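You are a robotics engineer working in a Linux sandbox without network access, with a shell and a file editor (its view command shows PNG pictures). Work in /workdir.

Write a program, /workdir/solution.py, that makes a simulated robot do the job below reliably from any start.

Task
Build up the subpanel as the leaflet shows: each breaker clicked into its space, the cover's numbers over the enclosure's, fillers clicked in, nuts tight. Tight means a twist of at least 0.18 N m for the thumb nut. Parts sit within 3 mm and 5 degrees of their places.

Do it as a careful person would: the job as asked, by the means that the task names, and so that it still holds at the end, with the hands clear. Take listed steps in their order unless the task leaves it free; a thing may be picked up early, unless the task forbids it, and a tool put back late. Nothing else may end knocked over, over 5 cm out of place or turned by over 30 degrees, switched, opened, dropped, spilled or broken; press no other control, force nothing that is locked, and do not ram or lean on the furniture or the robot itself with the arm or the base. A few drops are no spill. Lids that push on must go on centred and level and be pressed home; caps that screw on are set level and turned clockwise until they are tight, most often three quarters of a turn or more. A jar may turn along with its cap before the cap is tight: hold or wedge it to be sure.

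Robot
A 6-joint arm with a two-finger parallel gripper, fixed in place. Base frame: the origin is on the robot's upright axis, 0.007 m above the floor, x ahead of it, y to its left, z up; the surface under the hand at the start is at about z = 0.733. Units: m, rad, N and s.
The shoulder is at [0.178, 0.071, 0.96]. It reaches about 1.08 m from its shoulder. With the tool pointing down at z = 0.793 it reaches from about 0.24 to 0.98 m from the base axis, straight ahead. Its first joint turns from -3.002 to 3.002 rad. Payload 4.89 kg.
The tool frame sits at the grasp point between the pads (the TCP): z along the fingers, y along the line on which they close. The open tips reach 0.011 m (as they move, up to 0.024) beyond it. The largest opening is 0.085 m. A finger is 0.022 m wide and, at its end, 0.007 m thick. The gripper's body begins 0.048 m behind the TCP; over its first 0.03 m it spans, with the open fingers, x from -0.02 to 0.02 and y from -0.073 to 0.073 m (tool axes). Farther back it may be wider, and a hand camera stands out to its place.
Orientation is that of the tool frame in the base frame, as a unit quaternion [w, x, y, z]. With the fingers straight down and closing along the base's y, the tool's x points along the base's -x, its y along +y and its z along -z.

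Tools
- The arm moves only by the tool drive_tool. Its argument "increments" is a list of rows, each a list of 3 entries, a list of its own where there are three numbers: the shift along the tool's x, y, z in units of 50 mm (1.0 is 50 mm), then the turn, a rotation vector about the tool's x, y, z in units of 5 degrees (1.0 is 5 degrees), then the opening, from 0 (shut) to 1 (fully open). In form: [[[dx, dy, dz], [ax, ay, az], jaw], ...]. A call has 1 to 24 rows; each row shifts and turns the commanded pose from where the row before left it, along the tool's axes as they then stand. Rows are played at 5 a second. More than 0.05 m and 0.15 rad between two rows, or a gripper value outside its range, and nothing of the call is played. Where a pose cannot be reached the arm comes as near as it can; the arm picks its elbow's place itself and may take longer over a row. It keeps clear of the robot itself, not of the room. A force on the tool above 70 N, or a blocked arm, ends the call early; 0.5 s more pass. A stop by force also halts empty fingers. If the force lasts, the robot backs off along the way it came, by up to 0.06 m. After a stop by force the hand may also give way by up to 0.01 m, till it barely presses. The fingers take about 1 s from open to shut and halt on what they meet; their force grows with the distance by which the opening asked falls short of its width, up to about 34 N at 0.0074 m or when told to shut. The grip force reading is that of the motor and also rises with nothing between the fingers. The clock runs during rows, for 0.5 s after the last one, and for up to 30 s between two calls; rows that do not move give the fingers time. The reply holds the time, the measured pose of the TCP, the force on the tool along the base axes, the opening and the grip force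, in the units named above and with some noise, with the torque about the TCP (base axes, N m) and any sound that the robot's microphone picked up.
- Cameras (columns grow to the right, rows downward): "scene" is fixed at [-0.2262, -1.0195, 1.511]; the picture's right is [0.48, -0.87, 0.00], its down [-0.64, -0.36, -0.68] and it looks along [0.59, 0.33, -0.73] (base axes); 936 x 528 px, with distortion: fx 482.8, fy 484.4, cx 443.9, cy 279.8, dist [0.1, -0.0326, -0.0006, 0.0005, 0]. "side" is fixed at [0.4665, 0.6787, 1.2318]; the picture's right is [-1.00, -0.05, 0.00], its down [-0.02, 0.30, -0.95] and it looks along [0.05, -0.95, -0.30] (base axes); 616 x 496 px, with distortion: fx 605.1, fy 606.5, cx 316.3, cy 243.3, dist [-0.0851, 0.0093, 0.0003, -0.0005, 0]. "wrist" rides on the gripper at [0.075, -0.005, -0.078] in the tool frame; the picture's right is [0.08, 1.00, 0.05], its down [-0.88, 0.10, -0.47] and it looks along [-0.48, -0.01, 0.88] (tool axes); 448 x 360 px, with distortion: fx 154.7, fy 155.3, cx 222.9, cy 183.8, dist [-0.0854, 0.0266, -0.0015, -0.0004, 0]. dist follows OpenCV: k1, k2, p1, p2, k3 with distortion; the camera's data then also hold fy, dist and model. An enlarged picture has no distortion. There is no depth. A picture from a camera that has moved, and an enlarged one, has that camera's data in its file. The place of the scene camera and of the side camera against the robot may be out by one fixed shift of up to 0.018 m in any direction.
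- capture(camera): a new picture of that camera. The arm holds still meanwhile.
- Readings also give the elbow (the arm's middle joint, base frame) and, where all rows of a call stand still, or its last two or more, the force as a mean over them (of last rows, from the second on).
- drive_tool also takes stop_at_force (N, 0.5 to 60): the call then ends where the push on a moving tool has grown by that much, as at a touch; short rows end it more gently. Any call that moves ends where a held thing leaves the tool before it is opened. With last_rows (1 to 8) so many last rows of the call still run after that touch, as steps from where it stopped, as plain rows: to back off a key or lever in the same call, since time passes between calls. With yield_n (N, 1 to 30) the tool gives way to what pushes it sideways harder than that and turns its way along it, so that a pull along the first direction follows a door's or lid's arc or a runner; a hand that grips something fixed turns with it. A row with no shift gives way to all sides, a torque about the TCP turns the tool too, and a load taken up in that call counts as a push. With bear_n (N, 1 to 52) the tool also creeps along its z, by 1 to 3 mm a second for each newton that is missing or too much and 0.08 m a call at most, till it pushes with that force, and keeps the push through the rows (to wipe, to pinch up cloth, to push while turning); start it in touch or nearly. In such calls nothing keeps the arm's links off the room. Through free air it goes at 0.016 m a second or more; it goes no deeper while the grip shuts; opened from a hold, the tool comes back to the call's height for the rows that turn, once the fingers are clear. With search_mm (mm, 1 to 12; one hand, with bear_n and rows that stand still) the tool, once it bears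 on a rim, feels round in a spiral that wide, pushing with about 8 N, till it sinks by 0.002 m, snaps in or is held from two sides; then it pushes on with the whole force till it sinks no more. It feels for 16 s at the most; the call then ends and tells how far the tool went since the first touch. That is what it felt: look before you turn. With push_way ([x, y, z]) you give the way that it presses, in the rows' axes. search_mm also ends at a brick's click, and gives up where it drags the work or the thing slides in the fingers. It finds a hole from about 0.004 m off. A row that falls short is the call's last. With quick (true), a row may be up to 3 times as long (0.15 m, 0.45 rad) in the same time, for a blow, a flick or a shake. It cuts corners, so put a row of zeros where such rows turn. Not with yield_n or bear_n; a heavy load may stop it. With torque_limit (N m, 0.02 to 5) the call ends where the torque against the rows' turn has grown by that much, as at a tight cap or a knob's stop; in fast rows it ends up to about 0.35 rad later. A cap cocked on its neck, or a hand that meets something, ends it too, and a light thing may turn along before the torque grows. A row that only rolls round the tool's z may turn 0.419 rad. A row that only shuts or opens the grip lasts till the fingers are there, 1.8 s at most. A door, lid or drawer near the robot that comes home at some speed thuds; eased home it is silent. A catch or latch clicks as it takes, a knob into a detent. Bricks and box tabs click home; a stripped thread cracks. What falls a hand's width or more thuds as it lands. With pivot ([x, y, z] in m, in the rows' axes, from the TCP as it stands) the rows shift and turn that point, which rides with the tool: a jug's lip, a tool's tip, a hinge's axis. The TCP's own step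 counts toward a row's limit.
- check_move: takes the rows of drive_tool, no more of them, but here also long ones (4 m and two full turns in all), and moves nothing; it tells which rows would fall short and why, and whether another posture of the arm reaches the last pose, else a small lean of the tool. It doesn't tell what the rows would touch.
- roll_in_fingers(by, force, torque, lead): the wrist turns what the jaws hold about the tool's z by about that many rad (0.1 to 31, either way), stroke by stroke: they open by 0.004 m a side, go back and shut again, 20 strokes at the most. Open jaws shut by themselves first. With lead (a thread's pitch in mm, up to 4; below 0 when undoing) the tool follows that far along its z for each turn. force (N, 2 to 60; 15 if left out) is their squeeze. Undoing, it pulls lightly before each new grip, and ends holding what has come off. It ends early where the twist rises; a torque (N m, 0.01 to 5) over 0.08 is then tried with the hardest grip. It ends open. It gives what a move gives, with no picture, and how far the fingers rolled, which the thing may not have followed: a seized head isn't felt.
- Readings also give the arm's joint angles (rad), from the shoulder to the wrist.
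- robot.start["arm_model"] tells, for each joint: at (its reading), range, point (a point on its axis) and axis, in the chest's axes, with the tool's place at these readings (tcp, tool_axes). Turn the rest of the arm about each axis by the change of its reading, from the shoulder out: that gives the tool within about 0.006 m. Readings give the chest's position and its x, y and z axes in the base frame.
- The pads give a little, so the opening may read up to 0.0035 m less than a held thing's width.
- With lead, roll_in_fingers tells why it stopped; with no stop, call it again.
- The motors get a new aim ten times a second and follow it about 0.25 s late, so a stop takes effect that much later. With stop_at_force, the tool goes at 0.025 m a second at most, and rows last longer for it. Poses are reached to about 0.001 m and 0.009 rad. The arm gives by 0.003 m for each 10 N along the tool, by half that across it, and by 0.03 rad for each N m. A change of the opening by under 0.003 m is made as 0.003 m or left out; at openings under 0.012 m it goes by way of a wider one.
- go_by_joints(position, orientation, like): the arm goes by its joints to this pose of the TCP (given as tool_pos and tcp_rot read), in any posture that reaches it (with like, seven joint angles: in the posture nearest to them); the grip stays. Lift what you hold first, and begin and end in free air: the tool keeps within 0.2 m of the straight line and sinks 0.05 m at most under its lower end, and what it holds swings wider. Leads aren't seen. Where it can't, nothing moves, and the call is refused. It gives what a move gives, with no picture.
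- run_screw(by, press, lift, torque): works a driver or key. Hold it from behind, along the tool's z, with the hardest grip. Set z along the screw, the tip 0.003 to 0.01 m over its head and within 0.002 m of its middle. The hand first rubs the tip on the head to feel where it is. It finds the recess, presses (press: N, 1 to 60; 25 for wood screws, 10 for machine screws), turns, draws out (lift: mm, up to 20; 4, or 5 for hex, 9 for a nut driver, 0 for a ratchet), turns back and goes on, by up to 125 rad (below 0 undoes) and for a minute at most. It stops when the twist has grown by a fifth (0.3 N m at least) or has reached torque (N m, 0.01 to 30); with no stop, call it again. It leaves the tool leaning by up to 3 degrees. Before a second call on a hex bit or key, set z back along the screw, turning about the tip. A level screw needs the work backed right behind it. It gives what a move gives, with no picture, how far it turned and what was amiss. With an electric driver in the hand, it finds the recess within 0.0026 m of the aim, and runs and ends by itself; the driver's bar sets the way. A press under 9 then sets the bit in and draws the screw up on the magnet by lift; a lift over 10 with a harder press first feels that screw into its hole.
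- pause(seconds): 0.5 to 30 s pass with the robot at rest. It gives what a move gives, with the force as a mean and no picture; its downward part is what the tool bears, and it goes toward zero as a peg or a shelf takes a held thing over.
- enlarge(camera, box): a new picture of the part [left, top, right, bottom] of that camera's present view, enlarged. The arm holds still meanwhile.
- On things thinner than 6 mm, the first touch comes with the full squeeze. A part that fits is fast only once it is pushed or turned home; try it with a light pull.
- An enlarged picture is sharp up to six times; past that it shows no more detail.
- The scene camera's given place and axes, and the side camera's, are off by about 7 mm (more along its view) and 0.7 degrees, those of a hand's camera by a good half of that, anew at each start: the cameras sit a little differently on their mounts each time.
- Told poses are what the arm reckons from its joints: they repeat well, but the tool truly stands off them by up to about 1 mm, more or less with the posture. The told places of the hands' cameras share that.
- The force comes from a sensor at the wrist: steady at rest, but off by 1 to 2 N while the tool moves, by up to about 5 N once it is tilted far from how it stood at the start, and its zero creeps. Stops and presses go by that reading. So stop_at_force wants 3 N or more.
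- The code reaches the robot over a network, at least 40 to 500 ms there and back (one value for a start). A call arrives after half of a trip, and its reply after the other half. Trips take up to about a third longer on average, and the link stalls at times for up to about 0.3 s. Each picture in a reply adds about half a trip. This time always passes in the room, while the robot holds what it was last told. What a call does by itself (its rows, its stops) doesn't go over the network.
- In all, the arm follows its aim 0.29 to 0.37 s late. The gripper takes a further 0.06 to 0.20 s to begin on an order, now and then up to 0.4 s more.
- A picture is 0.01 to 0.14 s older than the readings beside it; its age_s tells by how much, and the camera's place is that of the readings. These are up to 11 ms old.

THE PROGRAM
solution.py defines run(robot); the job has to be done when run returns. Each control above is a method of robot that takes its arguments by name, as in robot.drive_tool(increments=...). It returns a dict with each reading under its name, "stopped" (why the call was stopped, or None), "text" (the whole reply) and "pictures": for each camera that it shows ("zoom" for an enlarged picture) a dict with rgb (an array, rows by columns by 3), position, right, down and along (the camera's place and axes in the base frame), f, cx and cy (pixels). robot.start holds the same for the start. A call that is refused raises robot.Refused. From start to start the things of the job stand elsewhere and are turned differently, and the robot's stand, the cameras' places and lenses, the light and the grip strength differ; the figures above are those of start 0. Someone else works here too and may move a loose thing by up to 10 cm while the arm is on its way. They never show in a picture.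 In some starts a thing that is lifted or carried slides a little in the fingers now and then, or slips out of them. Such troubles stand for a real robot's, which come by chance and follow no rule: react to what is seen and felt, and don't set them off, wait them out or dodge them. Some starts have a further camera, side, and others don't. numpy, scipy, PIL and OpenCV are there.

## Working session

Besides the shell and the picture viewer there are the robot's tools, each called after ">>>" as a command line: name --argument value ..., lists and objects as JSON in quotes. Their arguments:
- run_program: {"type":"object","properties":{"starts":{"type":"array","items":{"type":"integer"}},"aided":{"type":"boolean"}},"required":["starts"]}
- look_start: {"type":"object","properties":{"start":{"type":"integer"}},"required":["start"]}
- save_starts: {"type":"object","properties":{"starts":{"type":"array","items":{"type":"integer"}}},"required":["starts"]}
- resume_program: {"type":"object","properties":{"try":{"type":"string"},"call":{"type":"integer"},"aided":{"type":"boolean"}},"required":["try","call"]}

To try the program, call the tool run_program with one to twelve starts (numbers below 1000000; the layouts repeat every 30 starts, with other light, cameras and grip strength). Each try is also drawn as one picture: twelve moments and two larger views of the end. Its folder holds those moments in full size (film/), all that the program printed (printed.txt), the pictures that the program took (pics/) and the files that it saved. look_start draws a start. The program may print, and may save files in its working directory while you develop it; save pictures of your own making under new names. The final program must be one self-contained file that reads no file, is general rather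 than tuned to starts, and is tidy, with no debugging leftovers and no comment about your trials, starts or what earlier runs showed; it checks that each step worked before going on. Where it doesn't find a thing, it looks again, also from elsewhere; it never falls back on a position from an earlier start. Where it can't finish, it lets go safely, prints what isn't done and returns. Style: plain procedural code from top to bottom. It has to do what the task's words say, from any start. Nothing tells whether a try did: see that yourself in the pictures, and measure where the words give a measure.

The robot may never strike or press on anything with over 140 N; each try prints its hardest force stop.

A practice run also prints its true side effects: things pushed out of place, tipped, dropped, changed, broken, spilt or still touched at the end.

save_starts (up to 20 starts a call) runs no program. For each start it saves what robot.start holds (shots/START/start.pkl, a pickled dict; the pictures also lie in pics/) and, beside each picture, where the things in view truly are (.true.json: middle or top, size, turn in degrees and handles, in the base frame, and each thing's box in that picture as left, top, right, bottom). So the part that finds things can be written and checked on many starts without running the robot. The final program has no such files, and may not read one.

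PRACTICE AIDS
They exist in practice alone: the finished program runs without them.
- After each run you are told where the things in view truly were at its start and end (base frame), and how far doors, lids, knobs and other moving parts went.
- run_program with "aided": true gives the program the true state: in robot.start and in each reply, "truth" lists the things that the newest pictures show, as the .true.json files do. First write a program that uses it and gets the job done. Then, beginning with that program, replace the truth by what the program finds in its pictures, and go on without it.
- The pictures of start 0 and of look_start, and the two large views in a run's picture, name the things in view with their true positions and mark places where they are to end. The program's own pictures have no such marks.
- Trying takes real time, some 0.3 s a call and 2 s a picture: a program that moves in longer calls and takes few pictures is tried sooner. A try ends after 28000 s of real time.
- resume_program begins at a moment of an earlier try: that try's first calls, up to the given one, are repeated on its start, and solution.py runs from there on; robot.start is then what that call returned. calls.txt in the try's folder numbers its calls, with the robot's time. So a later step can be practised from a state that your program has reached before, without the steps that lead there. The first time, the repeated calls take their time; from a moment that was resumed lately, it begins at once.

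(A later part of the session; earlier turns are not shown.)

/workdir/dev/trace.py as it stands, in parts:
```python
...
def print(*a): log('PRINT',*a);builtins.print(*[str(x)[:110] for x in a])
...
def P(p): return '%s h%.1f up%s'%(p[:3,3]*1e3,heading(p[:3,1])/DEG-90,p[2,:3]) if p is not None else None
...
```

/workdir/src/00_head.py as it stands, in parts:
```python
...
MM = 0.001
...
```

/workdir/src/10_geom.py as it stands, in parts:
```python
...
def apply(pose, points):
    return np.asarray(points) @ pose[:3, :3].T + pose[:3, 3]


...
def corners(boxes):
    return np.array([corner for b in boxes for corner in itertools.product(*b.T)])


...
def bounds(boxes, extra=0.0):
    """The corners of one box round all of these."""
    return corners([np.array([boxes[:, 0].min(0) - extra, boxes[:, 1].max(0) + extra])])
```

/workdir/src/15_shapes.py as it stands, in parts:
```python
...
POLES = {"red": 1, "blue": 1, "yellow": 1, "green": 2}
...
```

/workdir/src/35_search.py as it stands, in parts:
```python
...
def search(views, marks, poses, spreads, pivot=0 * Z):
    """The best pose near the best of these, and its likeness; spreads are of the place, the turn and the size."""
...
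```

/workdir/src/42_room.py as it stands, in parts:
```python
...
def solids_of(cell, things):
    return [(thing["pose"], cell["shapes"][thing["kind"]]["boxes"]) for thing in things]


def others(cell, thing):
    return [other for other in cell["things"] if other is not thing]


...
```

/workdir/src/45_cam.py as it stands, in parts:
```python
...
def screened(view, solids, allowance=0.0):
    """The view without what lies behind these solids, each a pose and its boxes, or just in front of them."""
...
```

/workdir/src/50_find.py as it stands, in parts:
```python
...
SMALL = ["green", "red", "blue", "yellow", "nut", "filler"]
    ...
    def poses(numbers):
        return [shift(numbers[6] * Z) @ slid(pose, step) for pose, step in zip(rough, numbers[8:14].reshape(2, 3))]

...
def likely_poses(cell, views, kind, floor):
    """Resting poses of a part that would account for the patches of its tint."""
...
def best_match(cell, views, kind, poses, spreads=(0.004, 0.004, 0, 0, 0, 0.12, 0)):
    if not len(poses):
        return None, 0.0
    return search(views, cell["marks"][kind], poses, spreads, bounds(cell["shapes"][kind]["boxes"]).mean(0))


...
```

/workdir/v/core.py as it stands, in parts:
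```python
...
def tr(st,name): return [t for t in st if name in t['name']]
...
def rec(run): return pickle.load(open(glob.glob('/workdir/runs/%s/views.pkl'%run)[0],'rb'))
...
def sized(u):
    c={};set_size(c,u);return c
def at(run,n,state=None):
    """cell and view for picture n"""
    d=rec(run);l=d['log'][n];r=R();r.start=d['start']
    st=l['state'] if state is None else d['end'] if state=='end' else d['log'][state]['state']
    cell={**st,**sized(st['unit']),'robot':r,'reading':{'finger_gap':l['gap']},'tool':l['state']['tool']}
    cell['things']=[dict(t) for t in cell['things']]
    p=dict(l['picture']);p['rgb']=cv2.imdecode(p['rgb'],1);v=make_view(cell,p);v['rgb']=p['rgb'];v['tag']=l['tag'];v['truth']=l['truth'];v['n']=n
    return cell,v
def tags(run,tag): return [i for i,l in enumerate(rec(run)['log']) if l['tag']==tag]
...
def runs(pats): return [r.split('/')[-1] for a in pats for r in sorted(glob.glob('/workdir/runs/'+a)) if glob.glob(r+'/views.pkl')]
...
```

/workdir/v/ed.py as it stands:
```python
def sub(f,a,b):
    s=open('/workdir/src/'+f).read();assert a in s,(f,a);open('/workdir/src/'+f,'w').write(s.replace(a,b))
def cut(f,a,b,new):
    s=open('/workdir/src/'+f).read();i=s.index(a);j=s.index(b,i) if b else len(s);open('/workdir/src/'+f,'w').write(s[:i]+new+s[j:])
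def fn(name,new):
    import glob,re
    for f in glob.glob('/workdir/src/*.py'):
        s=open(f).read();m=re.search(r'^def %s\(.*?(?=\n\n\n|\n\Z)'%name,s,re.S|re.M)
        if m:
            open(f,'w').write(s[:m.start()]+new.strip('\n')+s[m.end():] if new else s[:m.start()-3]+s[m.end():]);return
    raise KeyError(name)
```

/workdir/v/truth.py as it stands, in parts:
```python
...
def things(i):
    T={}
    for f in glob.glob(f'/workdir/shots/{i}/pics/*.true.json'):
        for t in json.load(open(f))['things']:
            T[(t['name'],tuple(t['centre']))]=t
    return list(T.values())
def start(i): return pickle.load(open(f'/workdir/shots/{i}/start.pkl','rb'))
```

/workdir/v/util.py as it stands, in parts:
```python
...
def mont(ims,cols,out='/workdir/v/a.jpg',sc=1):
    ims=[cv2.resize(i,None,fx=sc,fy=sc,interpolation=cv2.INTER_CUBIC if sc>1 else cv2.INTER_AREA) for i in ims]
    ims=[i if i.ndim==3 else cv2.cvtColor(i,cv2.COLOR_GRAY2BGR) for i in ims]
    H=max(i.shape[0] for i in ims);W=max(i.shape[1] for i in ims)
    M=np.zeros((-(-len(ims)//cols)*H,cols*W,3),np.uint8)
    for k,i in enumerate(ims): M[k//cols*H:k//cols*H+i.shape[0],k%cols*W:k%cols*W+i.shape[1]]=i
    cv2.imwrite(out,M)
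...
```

```bash
cd /workdir && cat runs/016_start3/log.txt | cut -c1-170 | head -70
```

```text
   10 find_large v2 c6 enclosure 0.87
   40 find_large v13 c28 cover 0.84
   40 find_large v13 c28 leaflet 0.81
   67 calibrate v21 c44 0.89 [ 1.5 -2.9 -1.1] unit 0.9417 table 0.7399 [804.2 -18.5 739.9] h-81.6 up[0. 0. 1.]
   67 right_way_round v21 c44 stabs [13.1 45.1]
   76 read_leaflet v22 c46 0.85 ggrrbyybrbff
   76 find_parts v22 c46 g0.66 r0.79 r0.79 r0.76 b0.83 b0.79 b0.78 y0.82 y0.81 n0.93 n0.93 n0.90 n0.81 f0.94 f0.91
   84 right_way_round v23 c48 toggle [10.  79.4]
   84 measure_part v23 c48 green sh 0.65 sc 0.73 [ 0.  -4.1  8.3] [-14.5   0.    0. ]
   99 close_on v23 c54 green [421.9 475.1 763.2] h-216.1 up[1. 0. 0.] w68 z[-0.7  0.  -0.7] gap 68.1
  110 touch_down v23 c58 0.7 [ 1.4 -1.4 -1.3]
  114 put_down v23 c61 [449.6 454.8 739.9] h-210.0 up[0. 0. 1.]
  117 right_way_round v24 c63 toggle [80.9  7.7]
  117 measure_part v24 c63 green sh 0.94 sc 0.71 [-0.1 -0.7  0. ] [ 0.   0.  -0.1]
  126 close_on v24 c67 green [450.1 455.4 739.9] h-210.1 up[0. 0. 1.] w38 z[ 0.  0. -1.] gap 37.5
  133 measure_held v25 c70 sh 0.88 [0.1 0.2 0.5] [ 0.  -0.6  0.4]
  133 measure_panel v26 c71 enclosure sh 0.81 [804.6 -18.3 739.9] h-261.7 up[0. 0. 1.]
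  147 touch_down v26 c76 1.1 [ 0.2 -1.4 -1.4]
  161   call 89 heard snap stopped None
  164 press_home v26 c90 True 13
  172 measure_panel v27 c95 enclosure sh 0.89 [803.9 -18.  739.9] h-261.6 up[0. 0. 1.]
  172 do_job v27 c95 green left 15 ==========
  177 right_way_round v28 c97 toggle [76.   7.1]
  177 measure_part v28 c97 red sh 0.82 sc 0.82 [-0.  -0.4 -0.3] [0.3 0.  0. ]
  191 close_on v28 c103 red [697.1 174.5 751.3] h-77.7 up[1. 0. 0.] w68 z[-0.7  0.  -0.7] gap 68.1
  202 touch_down v28 c107 0.2 [0.2 1.2 0.9]
  207 put_down v28 c110 [689.8 208.1 739.9] h-60.0 up[0. 0. 1.]
  210 right_way_round v29 c112 toggle [86.4  5.6]
  210 measure_part v29 c112 red sh 0.90 sc 0.60 [ 0.1 -0.1  0. ] [ 0.   0.  -0.3]
  219 close_on v29 c116 red [689.8 207.9 739.9] h-60.3 up[0. 0. 1.] w38 z[ 0.  0. -1.] gap 37.5
  228 measure_held v30 c120 sh 0.80 [ 0.5  0.  -0.2] [-0.5  0.8 -0.1]
  228 measure_panel v31 c121 enclosure sh 0.78 [804.6 -18.7 739.9] h-261.7 up[0. 0. 1.]
  243 touch_down v31 c127 1.3 [0.5 0.4 1. ]
  258   call 140 heard snap stopped None
  262 press_home v31 c141 True 13
  270 measure_panel v32 c146 enclosure sh 0.84 [804.1 -18.4 739.9] h-261.8 up[0. 0. 1.]
  270 do_job v32 c146 red left 14 ==========
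  276 right_way_round v33 c148 toggle [86.3  4.4]
  276 measure_part v33 c148 red sh 0.82 sc 0.81 [ 0.   4.5 -0.5] [1.9 0.  0. ]
  290 close_on v33 c154 red [518.2 274.2 751.3] h-182.8 up[1. 0. 0.] w68 z[-0.7  0.  -0.7] gap 68.1
  301 touch_down v33 c158 0.1 [ 2.  -1.7  1.5]
  305 put_down v33 c161 [552.6 272.5 739.9] h-180.0 up[0. 0. 1.]
  308 right_way_round v34 c163 toggle [88.7  3.1]
  308 measure_part v34 c163 red sh 0.91 sc 0.61 [0.  0.1 0. ] [0.  0.  0.1]
  317 close_on v34 c167 red [552.6 272.4 739.9] h-179.9 up[0. 0. 1.] w38 z[ 0.  0. -1.] gap 37.5
  323 measure_held v35 c170 sh 0.88 [ 0.6  0.2 -0.4] [-0.3 -0.1  0.5]
  323 measure_panel v36 c171 enclosure sh 0.85 [804.5 -19.1 739.9] h-261.7 up[0. 0. 1.]
  338 touch_down v36 c176 1.8 [0.5 0.1 0.4]
  353   call 189 heard snap stopped None
  356 press_home v36 c190 True 13
  364 measure_panel v37 c195 enclosure sh 0.91 [803.9 -18.5 739.9] h-261.5 up[0. 0. 1.]
  364 do_job v37 c195 red left 13 ==========
  370 right_way_round v38 c197 toggle [79.3 11.2]
  370 measure_part v38 c197 blue sh 0.85 sc 0.81 [-0.  -4.4 -2.4] [-4.7  0.  -0. ]
  385 close_on v38 c203 blue [596.4 146.3 751.3] h-29.6 up[1. 0. 0.] w68 z[-0.7  0.  -0.7] gap 68.1
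  402 touch_down v38 c208 0.9 [-2.4  2.6 -0.7]
  407 put_down v38 c211 [566.5 163.3 739.9] h30.0 up[0. 0. 1.]
  409 right_way_round v39 c213 toggle [ 5.8 86.8]
  409 measure_part v39 c213 blue sh 0.86 sc 0.65 [-0.1 -0.9  0. ] [  0.    0.  179.9]
  419 close_on v39 c217 blue [566.9 162.5 739.9] h29.9 up[0. 0. 1.] w38 z[ 0.  0. -1.] gap 37.5
  424 measure_held v40 c220 sh 0.83 [ 1.3  0.4 -0.8] [ 0.3 -1.4 -0.2]
  424 measure_panel v41 c221 enclosure sh 0.84 [804.5 -17.8 739.9] h-261.7 up[0. 0. 1.]
  436 touch_down v41 c226 9.1 [ 0.2 -0.6 -1.8]
  442 touch_down v41 c230 10.7 [ 0.9 -1.6 -0.1]
  449 touch_down v41 c234 10.7 [0.7 1.3 0. ]
  455 touch_down v41 c238 12.3 [0.2 0.3 0.9]
  460 touch_down v41 c241 8.8 [ 1.1 -0.2 -2. ]
  466 touch_down v41 c245 10.0 [0.9 0.5 0.1]
  472 touch_down v41 c249 12.0 [0.6 0.3 0.1]
  477 touch_down v41 c252 9.7 [ 0.4  1.1 -1.2]
```

```bash
cd /workdir/v && export OMP_NUM_THREADS=1 && python3 - <<'E'
import cv2,glob
from util import mont
fs=sorted(glob.glob('../runs/004_start0/pics/0*zoom.png'))
print(len(fs))
mont([cv2.imread(f) for f in fs[:12]],4,sc=.5)
E
cat ../runs/016_start3/printed.txt; ls ../runs/016_start3; grep -v "touch_down\|right_way" ../runs/016_start3/log.txt | tail -40 | cut -c1-150; sed -n '70,95p' ../runs/016_start3/moves.txt
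```

```text
17
Trouble with the blue: it would not go into its seat
Trouble with the yellow: it is not where it was seen before
Trouble with the yellow: it is not where it was seen before
Trouble with the blue: it would not go into its seat
Trouble with the cover: the enclosure is not where it was seen before
Trouble with the cover: the enclosure is not where it was seen before
Trouble with the cover: the enclosure is not where it was seen before
Not done: ['cover', 'filler', 'filler', 'nut', 'nut', 'nut', 'nut']
calls.txt
film
film.png
log.txt
moves.txt
pics
printed.txt
solution.py
views.pkl
 1419 do_job v114 c781 red left 8 ==========
 1429 measure_part v115 c784 blue sh 0.86 sc 0.73 [ 0.  -6.3 -1.1] [  0.    9.6 179.7]
 1433 measure_part v116 c786 blue sh 0.86 sc 0.84 [ 0.  -0.8 -0.5] [-0.2  0.   0. ]
 1438 measure_part v117 c788 blue sh 0.82 sc 0.73 [ 0.  -0.6  0.1] [  -0.     0.1 -180. ]
 1452 close_on v117 c794 blue [665.7 495.1 751.3] h-89.0 up[1. 0. 0.] w68 z[-1.  0. -0.] gap 68.1
 1466 put_down v117 c801 [665.2 471.7 751.3] h-90.0 up[1. 0. 0.]
 1472 measure_part v118 c803 blue sh 0.88 sc 0.69 [ 0.   0.6 -0.3] [-0.1  0.  -0. ]
 1484 close_on v118 c808 blue [665.8 471.4 751.3] h-90.1 up[1. 0. 0.] w68 z[-0.9  0.  -0.5] gap 68.1
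 1500 put_down v118 c815 [665.9 505.8 739.9] h-90.0 up[0. 0. 1.]
 1503 measure_part v119 c817 blue sh 0.90 sc 0.62 [ 0.6 -0.2  0. ] [ 0.   0.  -0.1]
 1512 close_on v119 c821 blue [665.7 505.2 739.9] h-90.1 up[0. 0. 1.] w38 z[ 0.  0. -1.] gap 37.5
 1521 measure_held v120 c825 sh 0.86 [-0.   0.1  0.3] [-0.  -0.8 -0.5]
 1521 measure_panel v121 c826 enclosure sh 0.91 [806.2 -23.8 739.9] h-261.9 up[0. 0. 1.]
 1549   call 844 heard snap stopped None
 1552 press_home v121 c845 True 12
 1560 measure_panel v122 c850 enclosure sh 0.94 [806.3 -23.7 739.9] h-261.7 up[0. 0. 1.]
 1560 do_job v122 c850 blue left 7 ==========
 1565 measure_part v123 c852 cover sh 0.99 sc 0.86 [-0.1 -0.5  0. ] [0.  0.  0.1]
 1579 close_on v123 c858 cover [ 881.1 -416.1  739.9] h55.6 up[0. 0. 1.] w5 z[ 0.  0. -1.] gap 5.7
 1584 measure_held v124 c861 sh 0.92 [-1.6  0.1 -0.3] [-0.3 -0.1  0.2]
 1584 measure_panel v125 c862 enclosure sh 0.00 [806.3 -23.7 739.9] h-261.7 up[0. 0. 1.]
 1584 do_job v125 c862 cover left 7 ==========
 1584 PRINT Trouble with the cover: the enclosure is not where it was seen before
 1601 put_down v125 c869 [ 881.1 -416.1  739.9] h55.6 up[0. 0. 1.]
 1636 find_parts v136 c893 n0.93 n0.93 n0.92 n0.86 f0.94 f0.90
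 1646 measure_part v137 c896 cover sh 0.98 sc 0.87 [0.3 0.5 0. ] [0.  0.  0.4]
 1659 close_on v137 c902 cover [ 880.8 -415.5  739.9] h56.0 up[0. 0. 1.] w5 z[ 0.  0. -1.] gap 5.7
 1664 measure_held v138 c905 sh 0.92 [-1.2  0.  -0.6] [-0.3 -0.2  0.2]
 1664 measure_panel v139 c906 enclosure sh 0.00 [806.3 -23.7 739.9] h-261.7 up[0. 0. 1.]
 1664 do_job v139 c906 cover left 7 ==========
 1664 PRINT Trouble with the cover: the enclosure is not where it was seen before
 1681 put_down v139 c913 [ 880.8 -415.5  739.9] h56.0 up[0. 0. 1.]
 1716 find_parts v150 c936 n0.94 n0.94 n0.92 n0.86 f0.92 f0.90
 1727 measure_part v151 c939 cover sh 0.98 sc 0.86 [0.8 0.6 0. ] [ 0.   0.  -0.3]
 1742 close_on v151 c946 cover [ 880.8 -414.6  739.9] h55.7 up[0. 0. 1.] w5 z[ 0.  0. -1.] gap 5.7
 1747 measure_held v152 c949 sh 0.87 [-0.4  0.6 -1.1] [ 0.5 -0.3  0.1]
 1747 measure_panel v153 c950 enclosure sh 0.00 [806.3 -23.7 739.9] h-261.7 up[0. 0. 1.]
 1747 do_job v153 c950 cover left 7 ==========
 1747 PRINT Trouble with the cover: the enclosure is not where it was seen before
 1747 PRINT Not done: ['cover', 'filler', 'filler', 'nut', 'nut', 'nut', 'nut']
99 185 close_on [687.8 217.3 771.4] F [-0.9  0.6  0.5] T [-1. -5.  4.] gap 84.0  
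100 186 close_on [689.9 212.1 765.8] F [-0.6  1.   0. ] T [-8. -3.  1.] gap 84.0  
101 187 settle [689.9 212.2 765.8] F [-0.7  0.8  0.1] T [-6. -3.  1.] gap 84.0  
102 189 settle [689.2 209.6 763. ] F [-0.4  0.3 -0.3] T [-6.  0. -1.] gap 84.0  
103 191 set_gap [689.2 209.6 763.4] F [-1.   0.4 -0.6] T [-10.  -7.   1.] gap 68.1  
104 193 pick_up [689.1 209.2 793.1] F [-0.4  0.2 -1.2] T [-3. -2. -3.] gap 68.1  
105 196 travel [695.5 197.5 806.9] F [-0.3  1.4 -1.2] T [-14.  -3.   8.] gap 68.1  
106 198 touch_down [695.8 197.3 795.6] F [-0.3  1.5 -1.1] T [-18.  -2.   7.] gap 68.1  
107 202 touch_down [695.6 198.1 776.3] F [0.2 1.2 0.9] T [-5. -3. 10.] gap 68.1 stopped in row 17: the force on the tool 
108 204 set_gap [695.6 198.1 776.3] F [-0.4  1.2  0.4] T [-17.  -8.   4.] gap 84.0  
109 206 let_go [706.  179.1 797.7] F [-0.5  1.6 -0.4] T [-13.  -6.   7.] gap 84.0  
110 207 let_go [716.3 161.1 818.5] F [-0.6  1.9 -0.1] T [-17.  -6.   6.] gap 84.0  
111 210 travel [690.2 207.8 868.9] F [0.3 0.4 0. ] T [-7.  3. -1.] gap 54.0  
113 212 travel [690.3 207.7 868.9] F [0.  0.6 0. ] T [-11.  -2.  -2.] gap 54.0  
114 216 close_on [689.6 208.2 808.1] F [0.6 0.3 1. ] T [-4.  6. -1.] gap 54.0  
115 217 settle [689.6 208.2 808.2] F [0.4 0.4 0.5] T [-5.  3. -1.] gap 54.0  
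116 219 set_gap [689.5 208.2 808.3] F [0.  0.7 0.5] T [-9. -2. -1.] gap 37.5  
117 220 pick_up [690.2 207.5 838.1] F [ 0.  -0.1 -1.2] T [ 2. -1. -1.] gap 37.5  
118 226 travel [803.6 -37.7 912.9] F [ 0.2  0.9 -0.7] T [-14.   2.   0.] gap 37.5  
119 228 travel [ 816.6 -101.1  912.3] F [ 0.9  0.6 -0.7] T [-10.  13.   0.] gap 37.5  
122 231 set_in [816.6 -99.3 912.7] F [ 0.1  0.2 -1. ] T [ 0.  1. -1.] gap 37.5  
123 236 set_in [815.4 -98.3 832.8] F [ 0.3  0.2 -0.7] T [-1.  4.  1.] gap 37.5  
124 237 settle [ 815.6 -100.4  832.4] F [-0.1  0.4 -0.5] T [-5.  0.  1.] gap 37.5  
125 238 settle [ 817.5 -101.5  833.3] F [-0.1  0.1 -0.8] T [ 0. -1. -1.] gap 37.5  
126 240 settle [ 815.9 -101.6  833.7] F [-0.2  0.7 -0.9] T [-10.  -5.  -1.] gap 37.5  
127 243 touch_down [ 816.9 -101.9  817.4] F [0.5 0.4 1. ] T [-2. -1. -1.] gap 37.5 stopped in row 14: the force on the tool 
```

View /workdir/v/a.jpg

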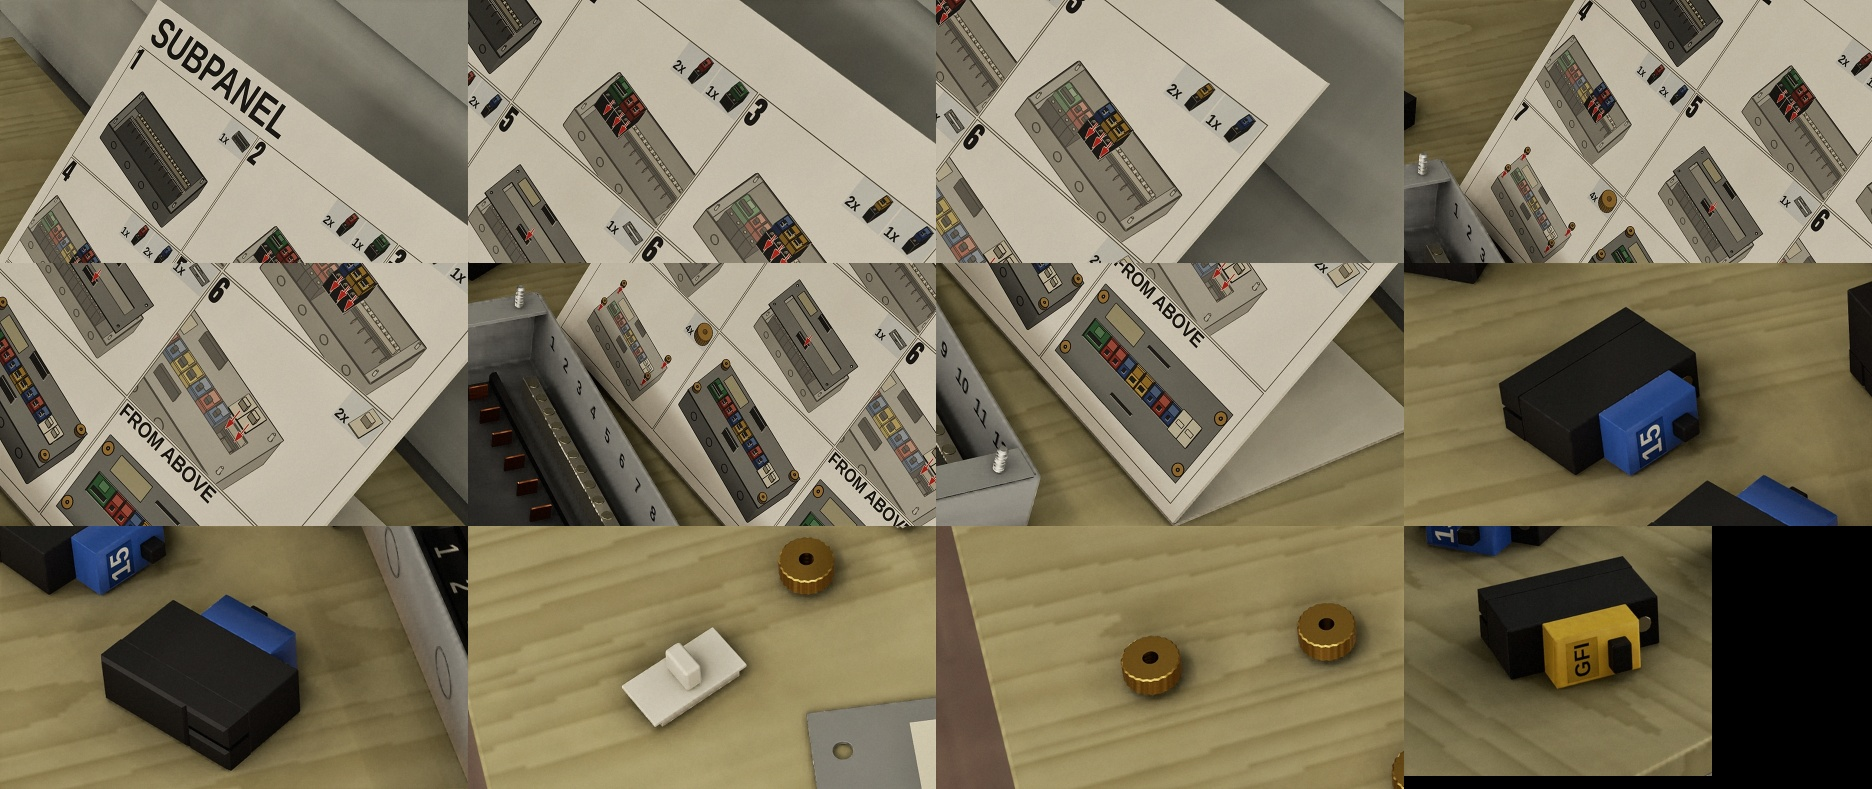

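```bash
cd /workdir/v && export OMP_NUM_THREADS=1 && python3 - <<'E'
from core import *
c=sized(MM)
for k in SMALL:
    b=c['shapes'][k]['boxes'];vol=(b[:,1]-b[:,0]).prod(1);m=vol@b.mean(1)/vol.sum()
    print(k,len(c['grips'][k]))
    for s in c['stances'][k]:
        L=apply(s,corners(b));foot=L[L[:,2]<1e-4,:2].astype(np.float32)/MM
        print('  ',s[2,:3],'com %.1f'%(apply(s,m)[2]*1e3),'margin %.1f'%cv2.pointPolygonTest(cv2.convexHull(foot),(0,0),True),'area %.0f'%cv2.contourArea(cv2.convexHull(foot)))
E
cat sm1.py truth.py; grep -n "press_home" ../runs/016_start3/moves.txt | head -15;  grep -n "press_home" ../runs/016_start4/moves.txt | head -12
```

```text
green 276
   [0. 0. 1.] com 29.7 margin 24.8 area 3571
   [1. 0. 0.] com 24.8 margin 29.7 area 4392
   [0. 1. 0.] com 35.9 margin 17.3 area 2331
   [ 0. -1.  0.] com 36.1 margin 17.3 area 2331
   [-1.  0.  0.] com 24.8 margin 29.7 area 4392
   [ 0.    0.75 -0.66] com 38.4 margin 10.9 area 1195
   [ 0.   -0.75 -0.66] com 38.5 margin 11.0 area 1195
   [ 0.   -0.31 -0.95] com 39.8 margin 8.1 area 1099
red 276
   [0. 0. 1.] com 29.4 margin 12.1 area 1742
   [1. 0. 0.] com 12.1 margin 29.4 area 4392
   [0. 1. 0.] com 36.0 margin 12.1 area 1137
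   [ 0. -1.  0.] com 36.0 margin 12.1 area 1137
   [-1.  0.  0.] com 12.1 margin 29.4 area 4392
   [ 0.    0.75 -0.66] com 38.6 margin 10.7 area 583
   [ 0.   -0.75 -0.66] com 38.6 margin 10.8 area 583
   [ 0.   -0.31 -0.95] com 40.1 margin 8.0 area 413
blue 276
   [0. 0. 1.] com 29.4 margin 12.1 area 1742
   [1. 0. 0.] com 12.1 margin 29.4 area 4392
   [0. 1. 0.] com 36.0 margin 12.1 area 1137
   [ 0. -1.  0.] com 36.0 margin 12.1 area 1137
   [-1.  0.  0.] com 12.1 margin 29.4 area 4392
   [ 0.    0.75 -0.66] com 38.6 margin 10.7 area 583
   [ 0.   -0.75 -0.66] com 38.6 margin 10.8 area 583
   [ 0.   -0.31 -0.95] com 40.1 margin 8.0 area 413
yellow 276
   [0. 0. 1.] com 29.5 margin 12.1 area 1742
   [1. 0. 0.] com 12.1 margin 29.5 area 4392
   [0. 1. 0.] com 35.9 margin 12.1 area 1137
   [ 0. -1.  0.] com 36.1 margin 12.1 area 1137
   [-1.  0.  0.] com 12.1 margin 29.5 area 4392
   [ 0.    0.75 -0.66] com 38.5 margin 10.8 area 583
   [ 0.   -0.75 -0.66] com 38.6 margin 10.9 area 583
   [ 0.   -0.31 -0.95] com 40.0 margin 8.0 area 465
nut 384
   [0. 0. 1.] com 7.2 margin 11.0 area 484
   [1. 0. 0.] com 11.0 margin 7.1 area 315
   [0. 1. 0.] com 11.0 margin 7.1 area 315
   [ 0. -1.  0.] com 11.0 margin 7.1 area 315
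   [-1.  0.  0.] com 11.0 margin 7.1 area 315
   [-0.  0. -1.] com 7.2 margin 11.0 area 484
filler 86
   [0. 0. 1.] com 5.4 margin 11.5 area 934
   [0.99 0.   0.17] com 12.2 margin 1.9 area 234
   [-0.99  0.    0.17] com 12.2 margin 1.9 area 234
   [ 0.94  0.   -0.34] com 12.2 margin 2.7 area 380
   [-0.94  0.   -0.34] com 12.2 margin 2.7 area 380
   [ 0.    0.54 -0.84] com 14.2 margin 4.7 area 483
   [ 0.   -0.54 -0.84] com 14.2 margin 4.7 area 483
   [-0.  0. -1.] com 14.5 margin 3.7 area 114
from core import *
import time,sys
ims=[]
for p in RUNS:
    cell,views,T=calibrated(p);S=[v for v in views if v['tag']=='survey']
    cell['stances']={k:stances(cell['shapes'][k]['boxes']) for k in [*POLES,'filler','nut']}
    az=heading(cell['E'][:3,3]-cell['arm']['base']);mid=cell['E'][:3,3]
    L,s=search(S,make_marks(MM)['leaflet'],spread_out(grid(mid,.6,.03),az+np.arange(-150,-30,10)*DEG,[turn(60*DEG*X)]),[.015,.015,.003,0,0,.08,.03])
    cell['things']=[dict(kind='enclosure',pose=cell['E']),dict(kind='cover',pose=cell['C']),dict(kind='leaflet',pose=L)]
    C=[v for v in views if v['tag']=='cal']
    print(p[-7:],'stabs',likeness(C,cell['marks']['stabs'],np.array([cell['E'],cell['E']@turn(np.pi*Z)])),end=' ')
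    t0=time.time()
    miss=find_parts(cell,views if len(sys.argv)>1 else S,['green']+['red']*3+['blue']*3+['yellow']*2+['nut']*5+['filler']*3)
    out=[]
    for t in cell['things'][3:]:
        b=apply(t['pose'],corners(cell['shapes'][t['kind']]['boxes']));c=apply(t['pose'],[0,0,cell['shapes'][t['kind']]['boxes'][:,1,2].max()/2])
        d=min(norm(c-x['centre']) for x in tr(T,t['kind']))*1e3
        out.append('%s%.2f/%d%s'%(t['kind'][0],t['score'],d,'' if t['pose'][2,2]>.99 or (t['kind'] in POLES and abs(t['pose'][2,0])>.99) else '!'))
    print('%.1fs'%(time.time()-t0),*out)
    ims+=[draw(S[k],[(cell['shapes'][t['kind']],t['pose']) for t in cell['things']],1) for k in(1,3)]
mont(ims[:12],4,sc=1)
import json,glob,pickle,numpy as np
def things(i):
    T={}
    for f in glob.glob(f'/workdir/shots/{i}/pics/*.true.json'):
        for t in json.load(open(f))['things']:
            T[(t['name'],tuple(t['centre']))]=t
    return list(T.values())
def start(i): return pickle.load(open(f'/workdir/shots/{i}/start.pkl','rb'))
50:77 148 press_home [ 821.4 -136.7  817.8] F [ 0.5 -2.5  1. ] T [-29.   0.   0.] gap 37.5  
51:78 149 press_home [ 821.6 -136.9  817.8] F [-0.6  0.1  5.7] T [-26.  10.   1.] gap 37.5  
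52:79 150 press_home [ 821.5 -136.9  817.8] F [ 0.  -0.4  9.2] T [-20.   7.   1.] gap 37.5  
53:80 151 press_home [ 821.5 -136.9  817.7] F [-0.7 -0.5 13. ] T [-15.  11.   1.] gap 37.5  
54:81 153 press_home [ 821.6 -136.9  817.7] F [-1.5  0.1 16.7] T [-18.  17.   0.] gap 37.5  
55:82 154 press_home [ 821.6 -136.9  817.7] F [-2.4  0.5 21. ] T [-16.  20.  -3.] gap 37.5  
56:83 155 press_home [ 821.7 -136.8  817.7] F [-4.4 -0.8 24.7] T [-16.  26.  -5.] gap 37.5  
57:84 156 press_home [ 821.7 -137.   817.6] F [-4.2  0.9 28.7] T [-11.  33.  -6.] gap 37.5  
58:85 158 press_home [ 821.8 -136.8  817.6] F [-6.2 -0.3 32.8] T [-14.  39. -10.] gap 37.5  
59:86 159 press_home [ 821.8 -137.   817.6] F [-5.9  1.5 36.6] T [-11.  46. -10.] gap 37.5  
60:87 160 press_home [ 821.9 -136.9  817.5] F [-8.   0.6 40.6] T [-15.  47. -13.] gap 37.5  
61:88 161 press_home [ 822.  -136.9  817.5] F [-9.   0.3 44.2] T [ -9.  53. -15.] gap 37.5  
62:89 162 press_home [ 821.9 -137.   816.8] F [-9.5  1.  46.6] T [-19.  61. -16.] gap 37.5  snap
63:90 164 press_home [ 821.7 -136.9  816.8] F [ 3.  -1.3 -2.1] T [-24.   6. -15.] gap 37.5  
96:128 245 press_home [ 817.  -101.9  817.4] F [-0.1  0.7  4.4] T [-4.  6. -2.] gap 37.5  
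74:124 199 press_home [518.3 274.9 817.2] F [-2.   0.6  3.9] T [19.  8.  2.] gap 42.0  
75:125 200 press_home [518.3 275.1 817.1] F [-1.9 -0.2  7.1] T [12. 14.  1.] gap 42.0  
76:126 200 press_home [518.4 275.2 817. ] F [-3.2 -0.9 11.6] T [12. 14.  1.] gap 42.0  
77:127 201 press_home [518.5 275.  816.9] F [-4.8  0.1 16.7] T [16. 18.  1.] gap 42.0  
78:128 202 press_home [518.2 274.9 816.1] F [-5.4 -3.4 19.6] T [12. 33.  4.] gap 42.0  snap
79:129 203 press_home [518.2 274.9 816.1] F [ 0.7 -1.6 -0.6] T [36. 28. -1.] gap 42.0  
259:331 514 press_home [538.4 243.7 818. ] F [-1.9  1.6  4. ] T [12. 10.  2.] gap 42.0  
260:332 515 press_home [538.4 244.  817.9] F [-2.6  0.4  9.2] T [ 1. 15.  0.] gap 42.0  
261:333 516 press_home [538.6 243.8 817.9] F [-3.6  1.7 14.1] T [ 3. 32.  0.] gap 42.0  
262:334 516 press_home [538.7 244.1 817.8] F [-4.7  0.2 18.5] T [-6. 33.  0.] gap 42.0  
263:335 517 press_home [538.8 243.8 817.9] F [-5.9  1.2 21.5] T [-1. 39.  0.] gap 42.0  
264:336 518 press_home [538.1 243.8 816.8] F [-9.3 -4.5 27.2] T [41. 34. -7.] gap 42.0  snap
```

```bash
cd /workdir/v && export OMP_NUM_THREADS=1 && cat >> core.py <<'E'
def surveys(run):
    """(cell, views) for each table survey, with the state that followed it"""
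    T=tags(run,'survey');N=len(rec(run)['log']);G=[list(g) for _,g in itertools.groupby(enumerate(T),lambda e:e[1]-e[0])]
    for g in G:
        g=[n for _,n in g]
        if len(g)<11: continue
        g=g[-11:];s=next((n for n in range(g[-1]+1,N) if rec(run)['log'][n]['tag'] not in('circle_enclosure','read_leaflet')),'end')
        V=[at(run,n,s) for n in g];yield V[0][0],[v for _,v in V]
E
cat > st1.py <<'E'
from core import *
for run in runs(sys.argv[1:]):
  for cell,V in surveys(run):
    print(run,V[0]['n'])
    for t in cell['things']:
        if t['kind'] in POLES and not t.get('fitted'):
            k=t['kind'];W=[screened(v,solids_of(cell,[o for o in others(cell,t)])) for v in V] if 0 else None
    big=[t for t in cell['things'] if t['kind'] not in SMALL or t.get('fitted')]
    W=[screened(v,solids_of(cell,big)) for v in V]
    for t in cell['things']:
        if t['kind'] in POLES and not t.get('fitted') and (abs(t['pose'][2,0])<.9 or t.get('score',1)<.7):
            k=t['kind'];P=likely_poses(cell,W,k,cell['table']);P=P[norm(P[:,:2,3]-t['pose'][:2,3],axis=1)<.11]
            o=[]
            for s in cell['stances'][k]:
                p,sc=best_match(cell,W,k,P[P[:,2,:3]@s[2,:3]>.999]);o.append(sc)
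            print('  ',k,t['pose'][2,:3],'%.2f'%t['score'],np.array(o))
E
python3 st1.py '015*' '016_start4'
```

```text
015_start0 3
   red [0. 0. 1.] 0.57 [0.71 0.73 0.69 0.68 0.71 0.67 0.68 0.6 ]
015_start3 3
015_start3 25
   green [-1.  0.  0.] 0.67 [0.57 0.74 0.61 0.61 0.71 0.59 0.6  0.59]
015_start4 3
   green [1. 0. 0.] 0.69 [0.58 0.76 0.67 0.68 0.75 0.58 0.58 0.53]
016_start4 3
016_start4 26
   green [1. 0. 0.] 0.70 [0.57 0.77 0.67 0.68 0.76 0.6  0.57 0.56]
016_start4 57
   red [0. 1. 0.] 0.57 [0.68 0.5  0.61 0.61 0.54 0.52 0.53 0.57]
016_start4 74
   red [0. 1. 0.] 0.58 [0.7  0.53 0.62 0.61 0.55 0.53 0.52 0.57]
016_start4 97
   red [0. 1. 0.] 0.57 [0.69 0.5  0.61 0.61 0.47 0.53 0.52 0.48]
   yellow [0. 0. 1.] 0.62 [0.74 0.44 0.62 0.6  0.5  0.52 0.51 0.43]
016_start4 125
   red [0. 1. 0.] 0.57 [0.69 0.51 0.61 0.61 0.44 0.53 0.52 0.4 ]
016_start4 138
   red [0. 0. 1.] 0.60 [0.73 0.49 0.63 0.63 0.46 0.54 0.51 0.41]
```

```bash
cd /workdir/v && export OMP_NUM_THREADS=1 && python3 - <<'E'
from ed import *
fn('best_match','''
def best_match(cell, views, kind, poses, spreads=(0.004, 0.004, 0, 0, 0, 0.12, 0)):
    return search(views, cell["marks"][kind], poses, spreads, bounds(cell["shapes"][kind]["boxes"]).mean(0))


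def stance_matches(cell, views, kind, poses):
    """The best pose and its likeness for each stance among these poses."""
    groups = [poses[poses[:, 2, :3] @ stance[2, :3] > 0.999] for stance in cell["stances"][kind]]
    return [best_match(cell, views, kind, group) for group in groups if len(group)]


def odds(kind, pose):
    """Parts mostly stand upright, and breakers also lie on a side; other stances need clearer evidence."""
    return 1.0 if pose[2, 2] > 0.99 or (kind in POLES and abs(pose[2, 0]) > 0.99) else 0.85
''')
fn('find_parts','''
def find_parts(cell, views, wanted):
    """Add to the known things as many of the wanted small parts as the views show."""
    for kinds, allowance in ((POLES, 0), (("nut", "filler"), 1)):
        views = [screened(view, solids_of(cell, cell["things"]), allowance) for view in views]
        for kind in sorted((kind for kind in wanted if kind in kinds), key=SMALL.index):
            found = stance_matches(cell, views, kind, likely_poses(cell, views, kind, cell["table"]))
            pose, score = max(found, key=lambda entry: entry[1] * odds(kind, entry[0]), default=(None, 0))
            if score > 0.42:
                cell["things"].append(dict(kind=kind, pose=pose, score=score))
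                views = [screened(view, solids_of(cell, cell["things"][-1:]), 0.06) for view in views]
''')
E
cat > fp.py <<'E'
from core import *
import time,truth,re
for run in runs(sys.argv[1:]):
  for i,(cell,V) in enumerate(surveys(run)):
    T=truth.things(int(re.findall(r'start(\d+)',run)[0])%30)
    cell['things']=[t for t in cell['things'] if t['kind'] not in SMALL or t.get('fitted')];n=len(cell['things'])
    if not cell['jobs']: continue
    t0=time.time();find_parts(cell,V,[j['kind'] for j in cell['jobs'] if j['kind'] in SMALL]+['nut','filler','yellow']);out=[]
    for t in cell['things'][n:]:
        c=apply(t['pose'],[0,0,cell['shapes'][t['kind']]['boxes'][:,1,2].max()/2])
        d=min(norm(c-x['centre']) for x in tr(T,t['kind']))*1e3
        out.append('%s%d/%d%s'%(t['kind'][0],t['score']*100,d,'' if odds(t['kind'],t['pose'])==1 else '!'))
    print(run,V[0]['n'],'%.0fs'%(time.time()-t0),*out)
E
python3 fp.py '015*' & python3 fp.py '016_start4' > /tmp/o; wait; cat /tmp/o
```

```text
016_start4 26 18s g77/2 r85/2 r85/2 r83/1 b87/2 b85/2 b79/2 y87/2 y84/2 y63/428 n92/0 n91/333 n90/2 n73/2 n68/350 f92/1 f76/0 f55/538
016_start4 57 17s r83/3 r80/3 r68/25 b86/3 b84/2 b66/3 y88/2 y84/4 y65/428 n91/1 n91/332 n91/1 n76/2 n72/349 f91/0 f79/1 f62/666
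016_start4 74 17s r83/2 r69/25 b86/3 b84/2 b66/4 y88/2 y85/4 y63/427 n91/0 n91/1 n91/333 n76/2 n74/350 f91/0 f78/1 f62/667
016_start4 97 14s r69/25 b85/2 b84/2 y84/4 y74/36 y62/430 n91/332 n91/1 n91/1 n77/1 n70/349 f91/0 f79/1 f62/668
016_start4 125 10s r68/25 b84/2 y60/429 n91/0 n91/333 n91/1 n81/1 f91/1 f79/0 f62/667
016_start4 138 10s r73/26 b86/1 y57/426 n92/1 n91/333 n89/1 n78/2 f92/3 f76/1 f57/530
```

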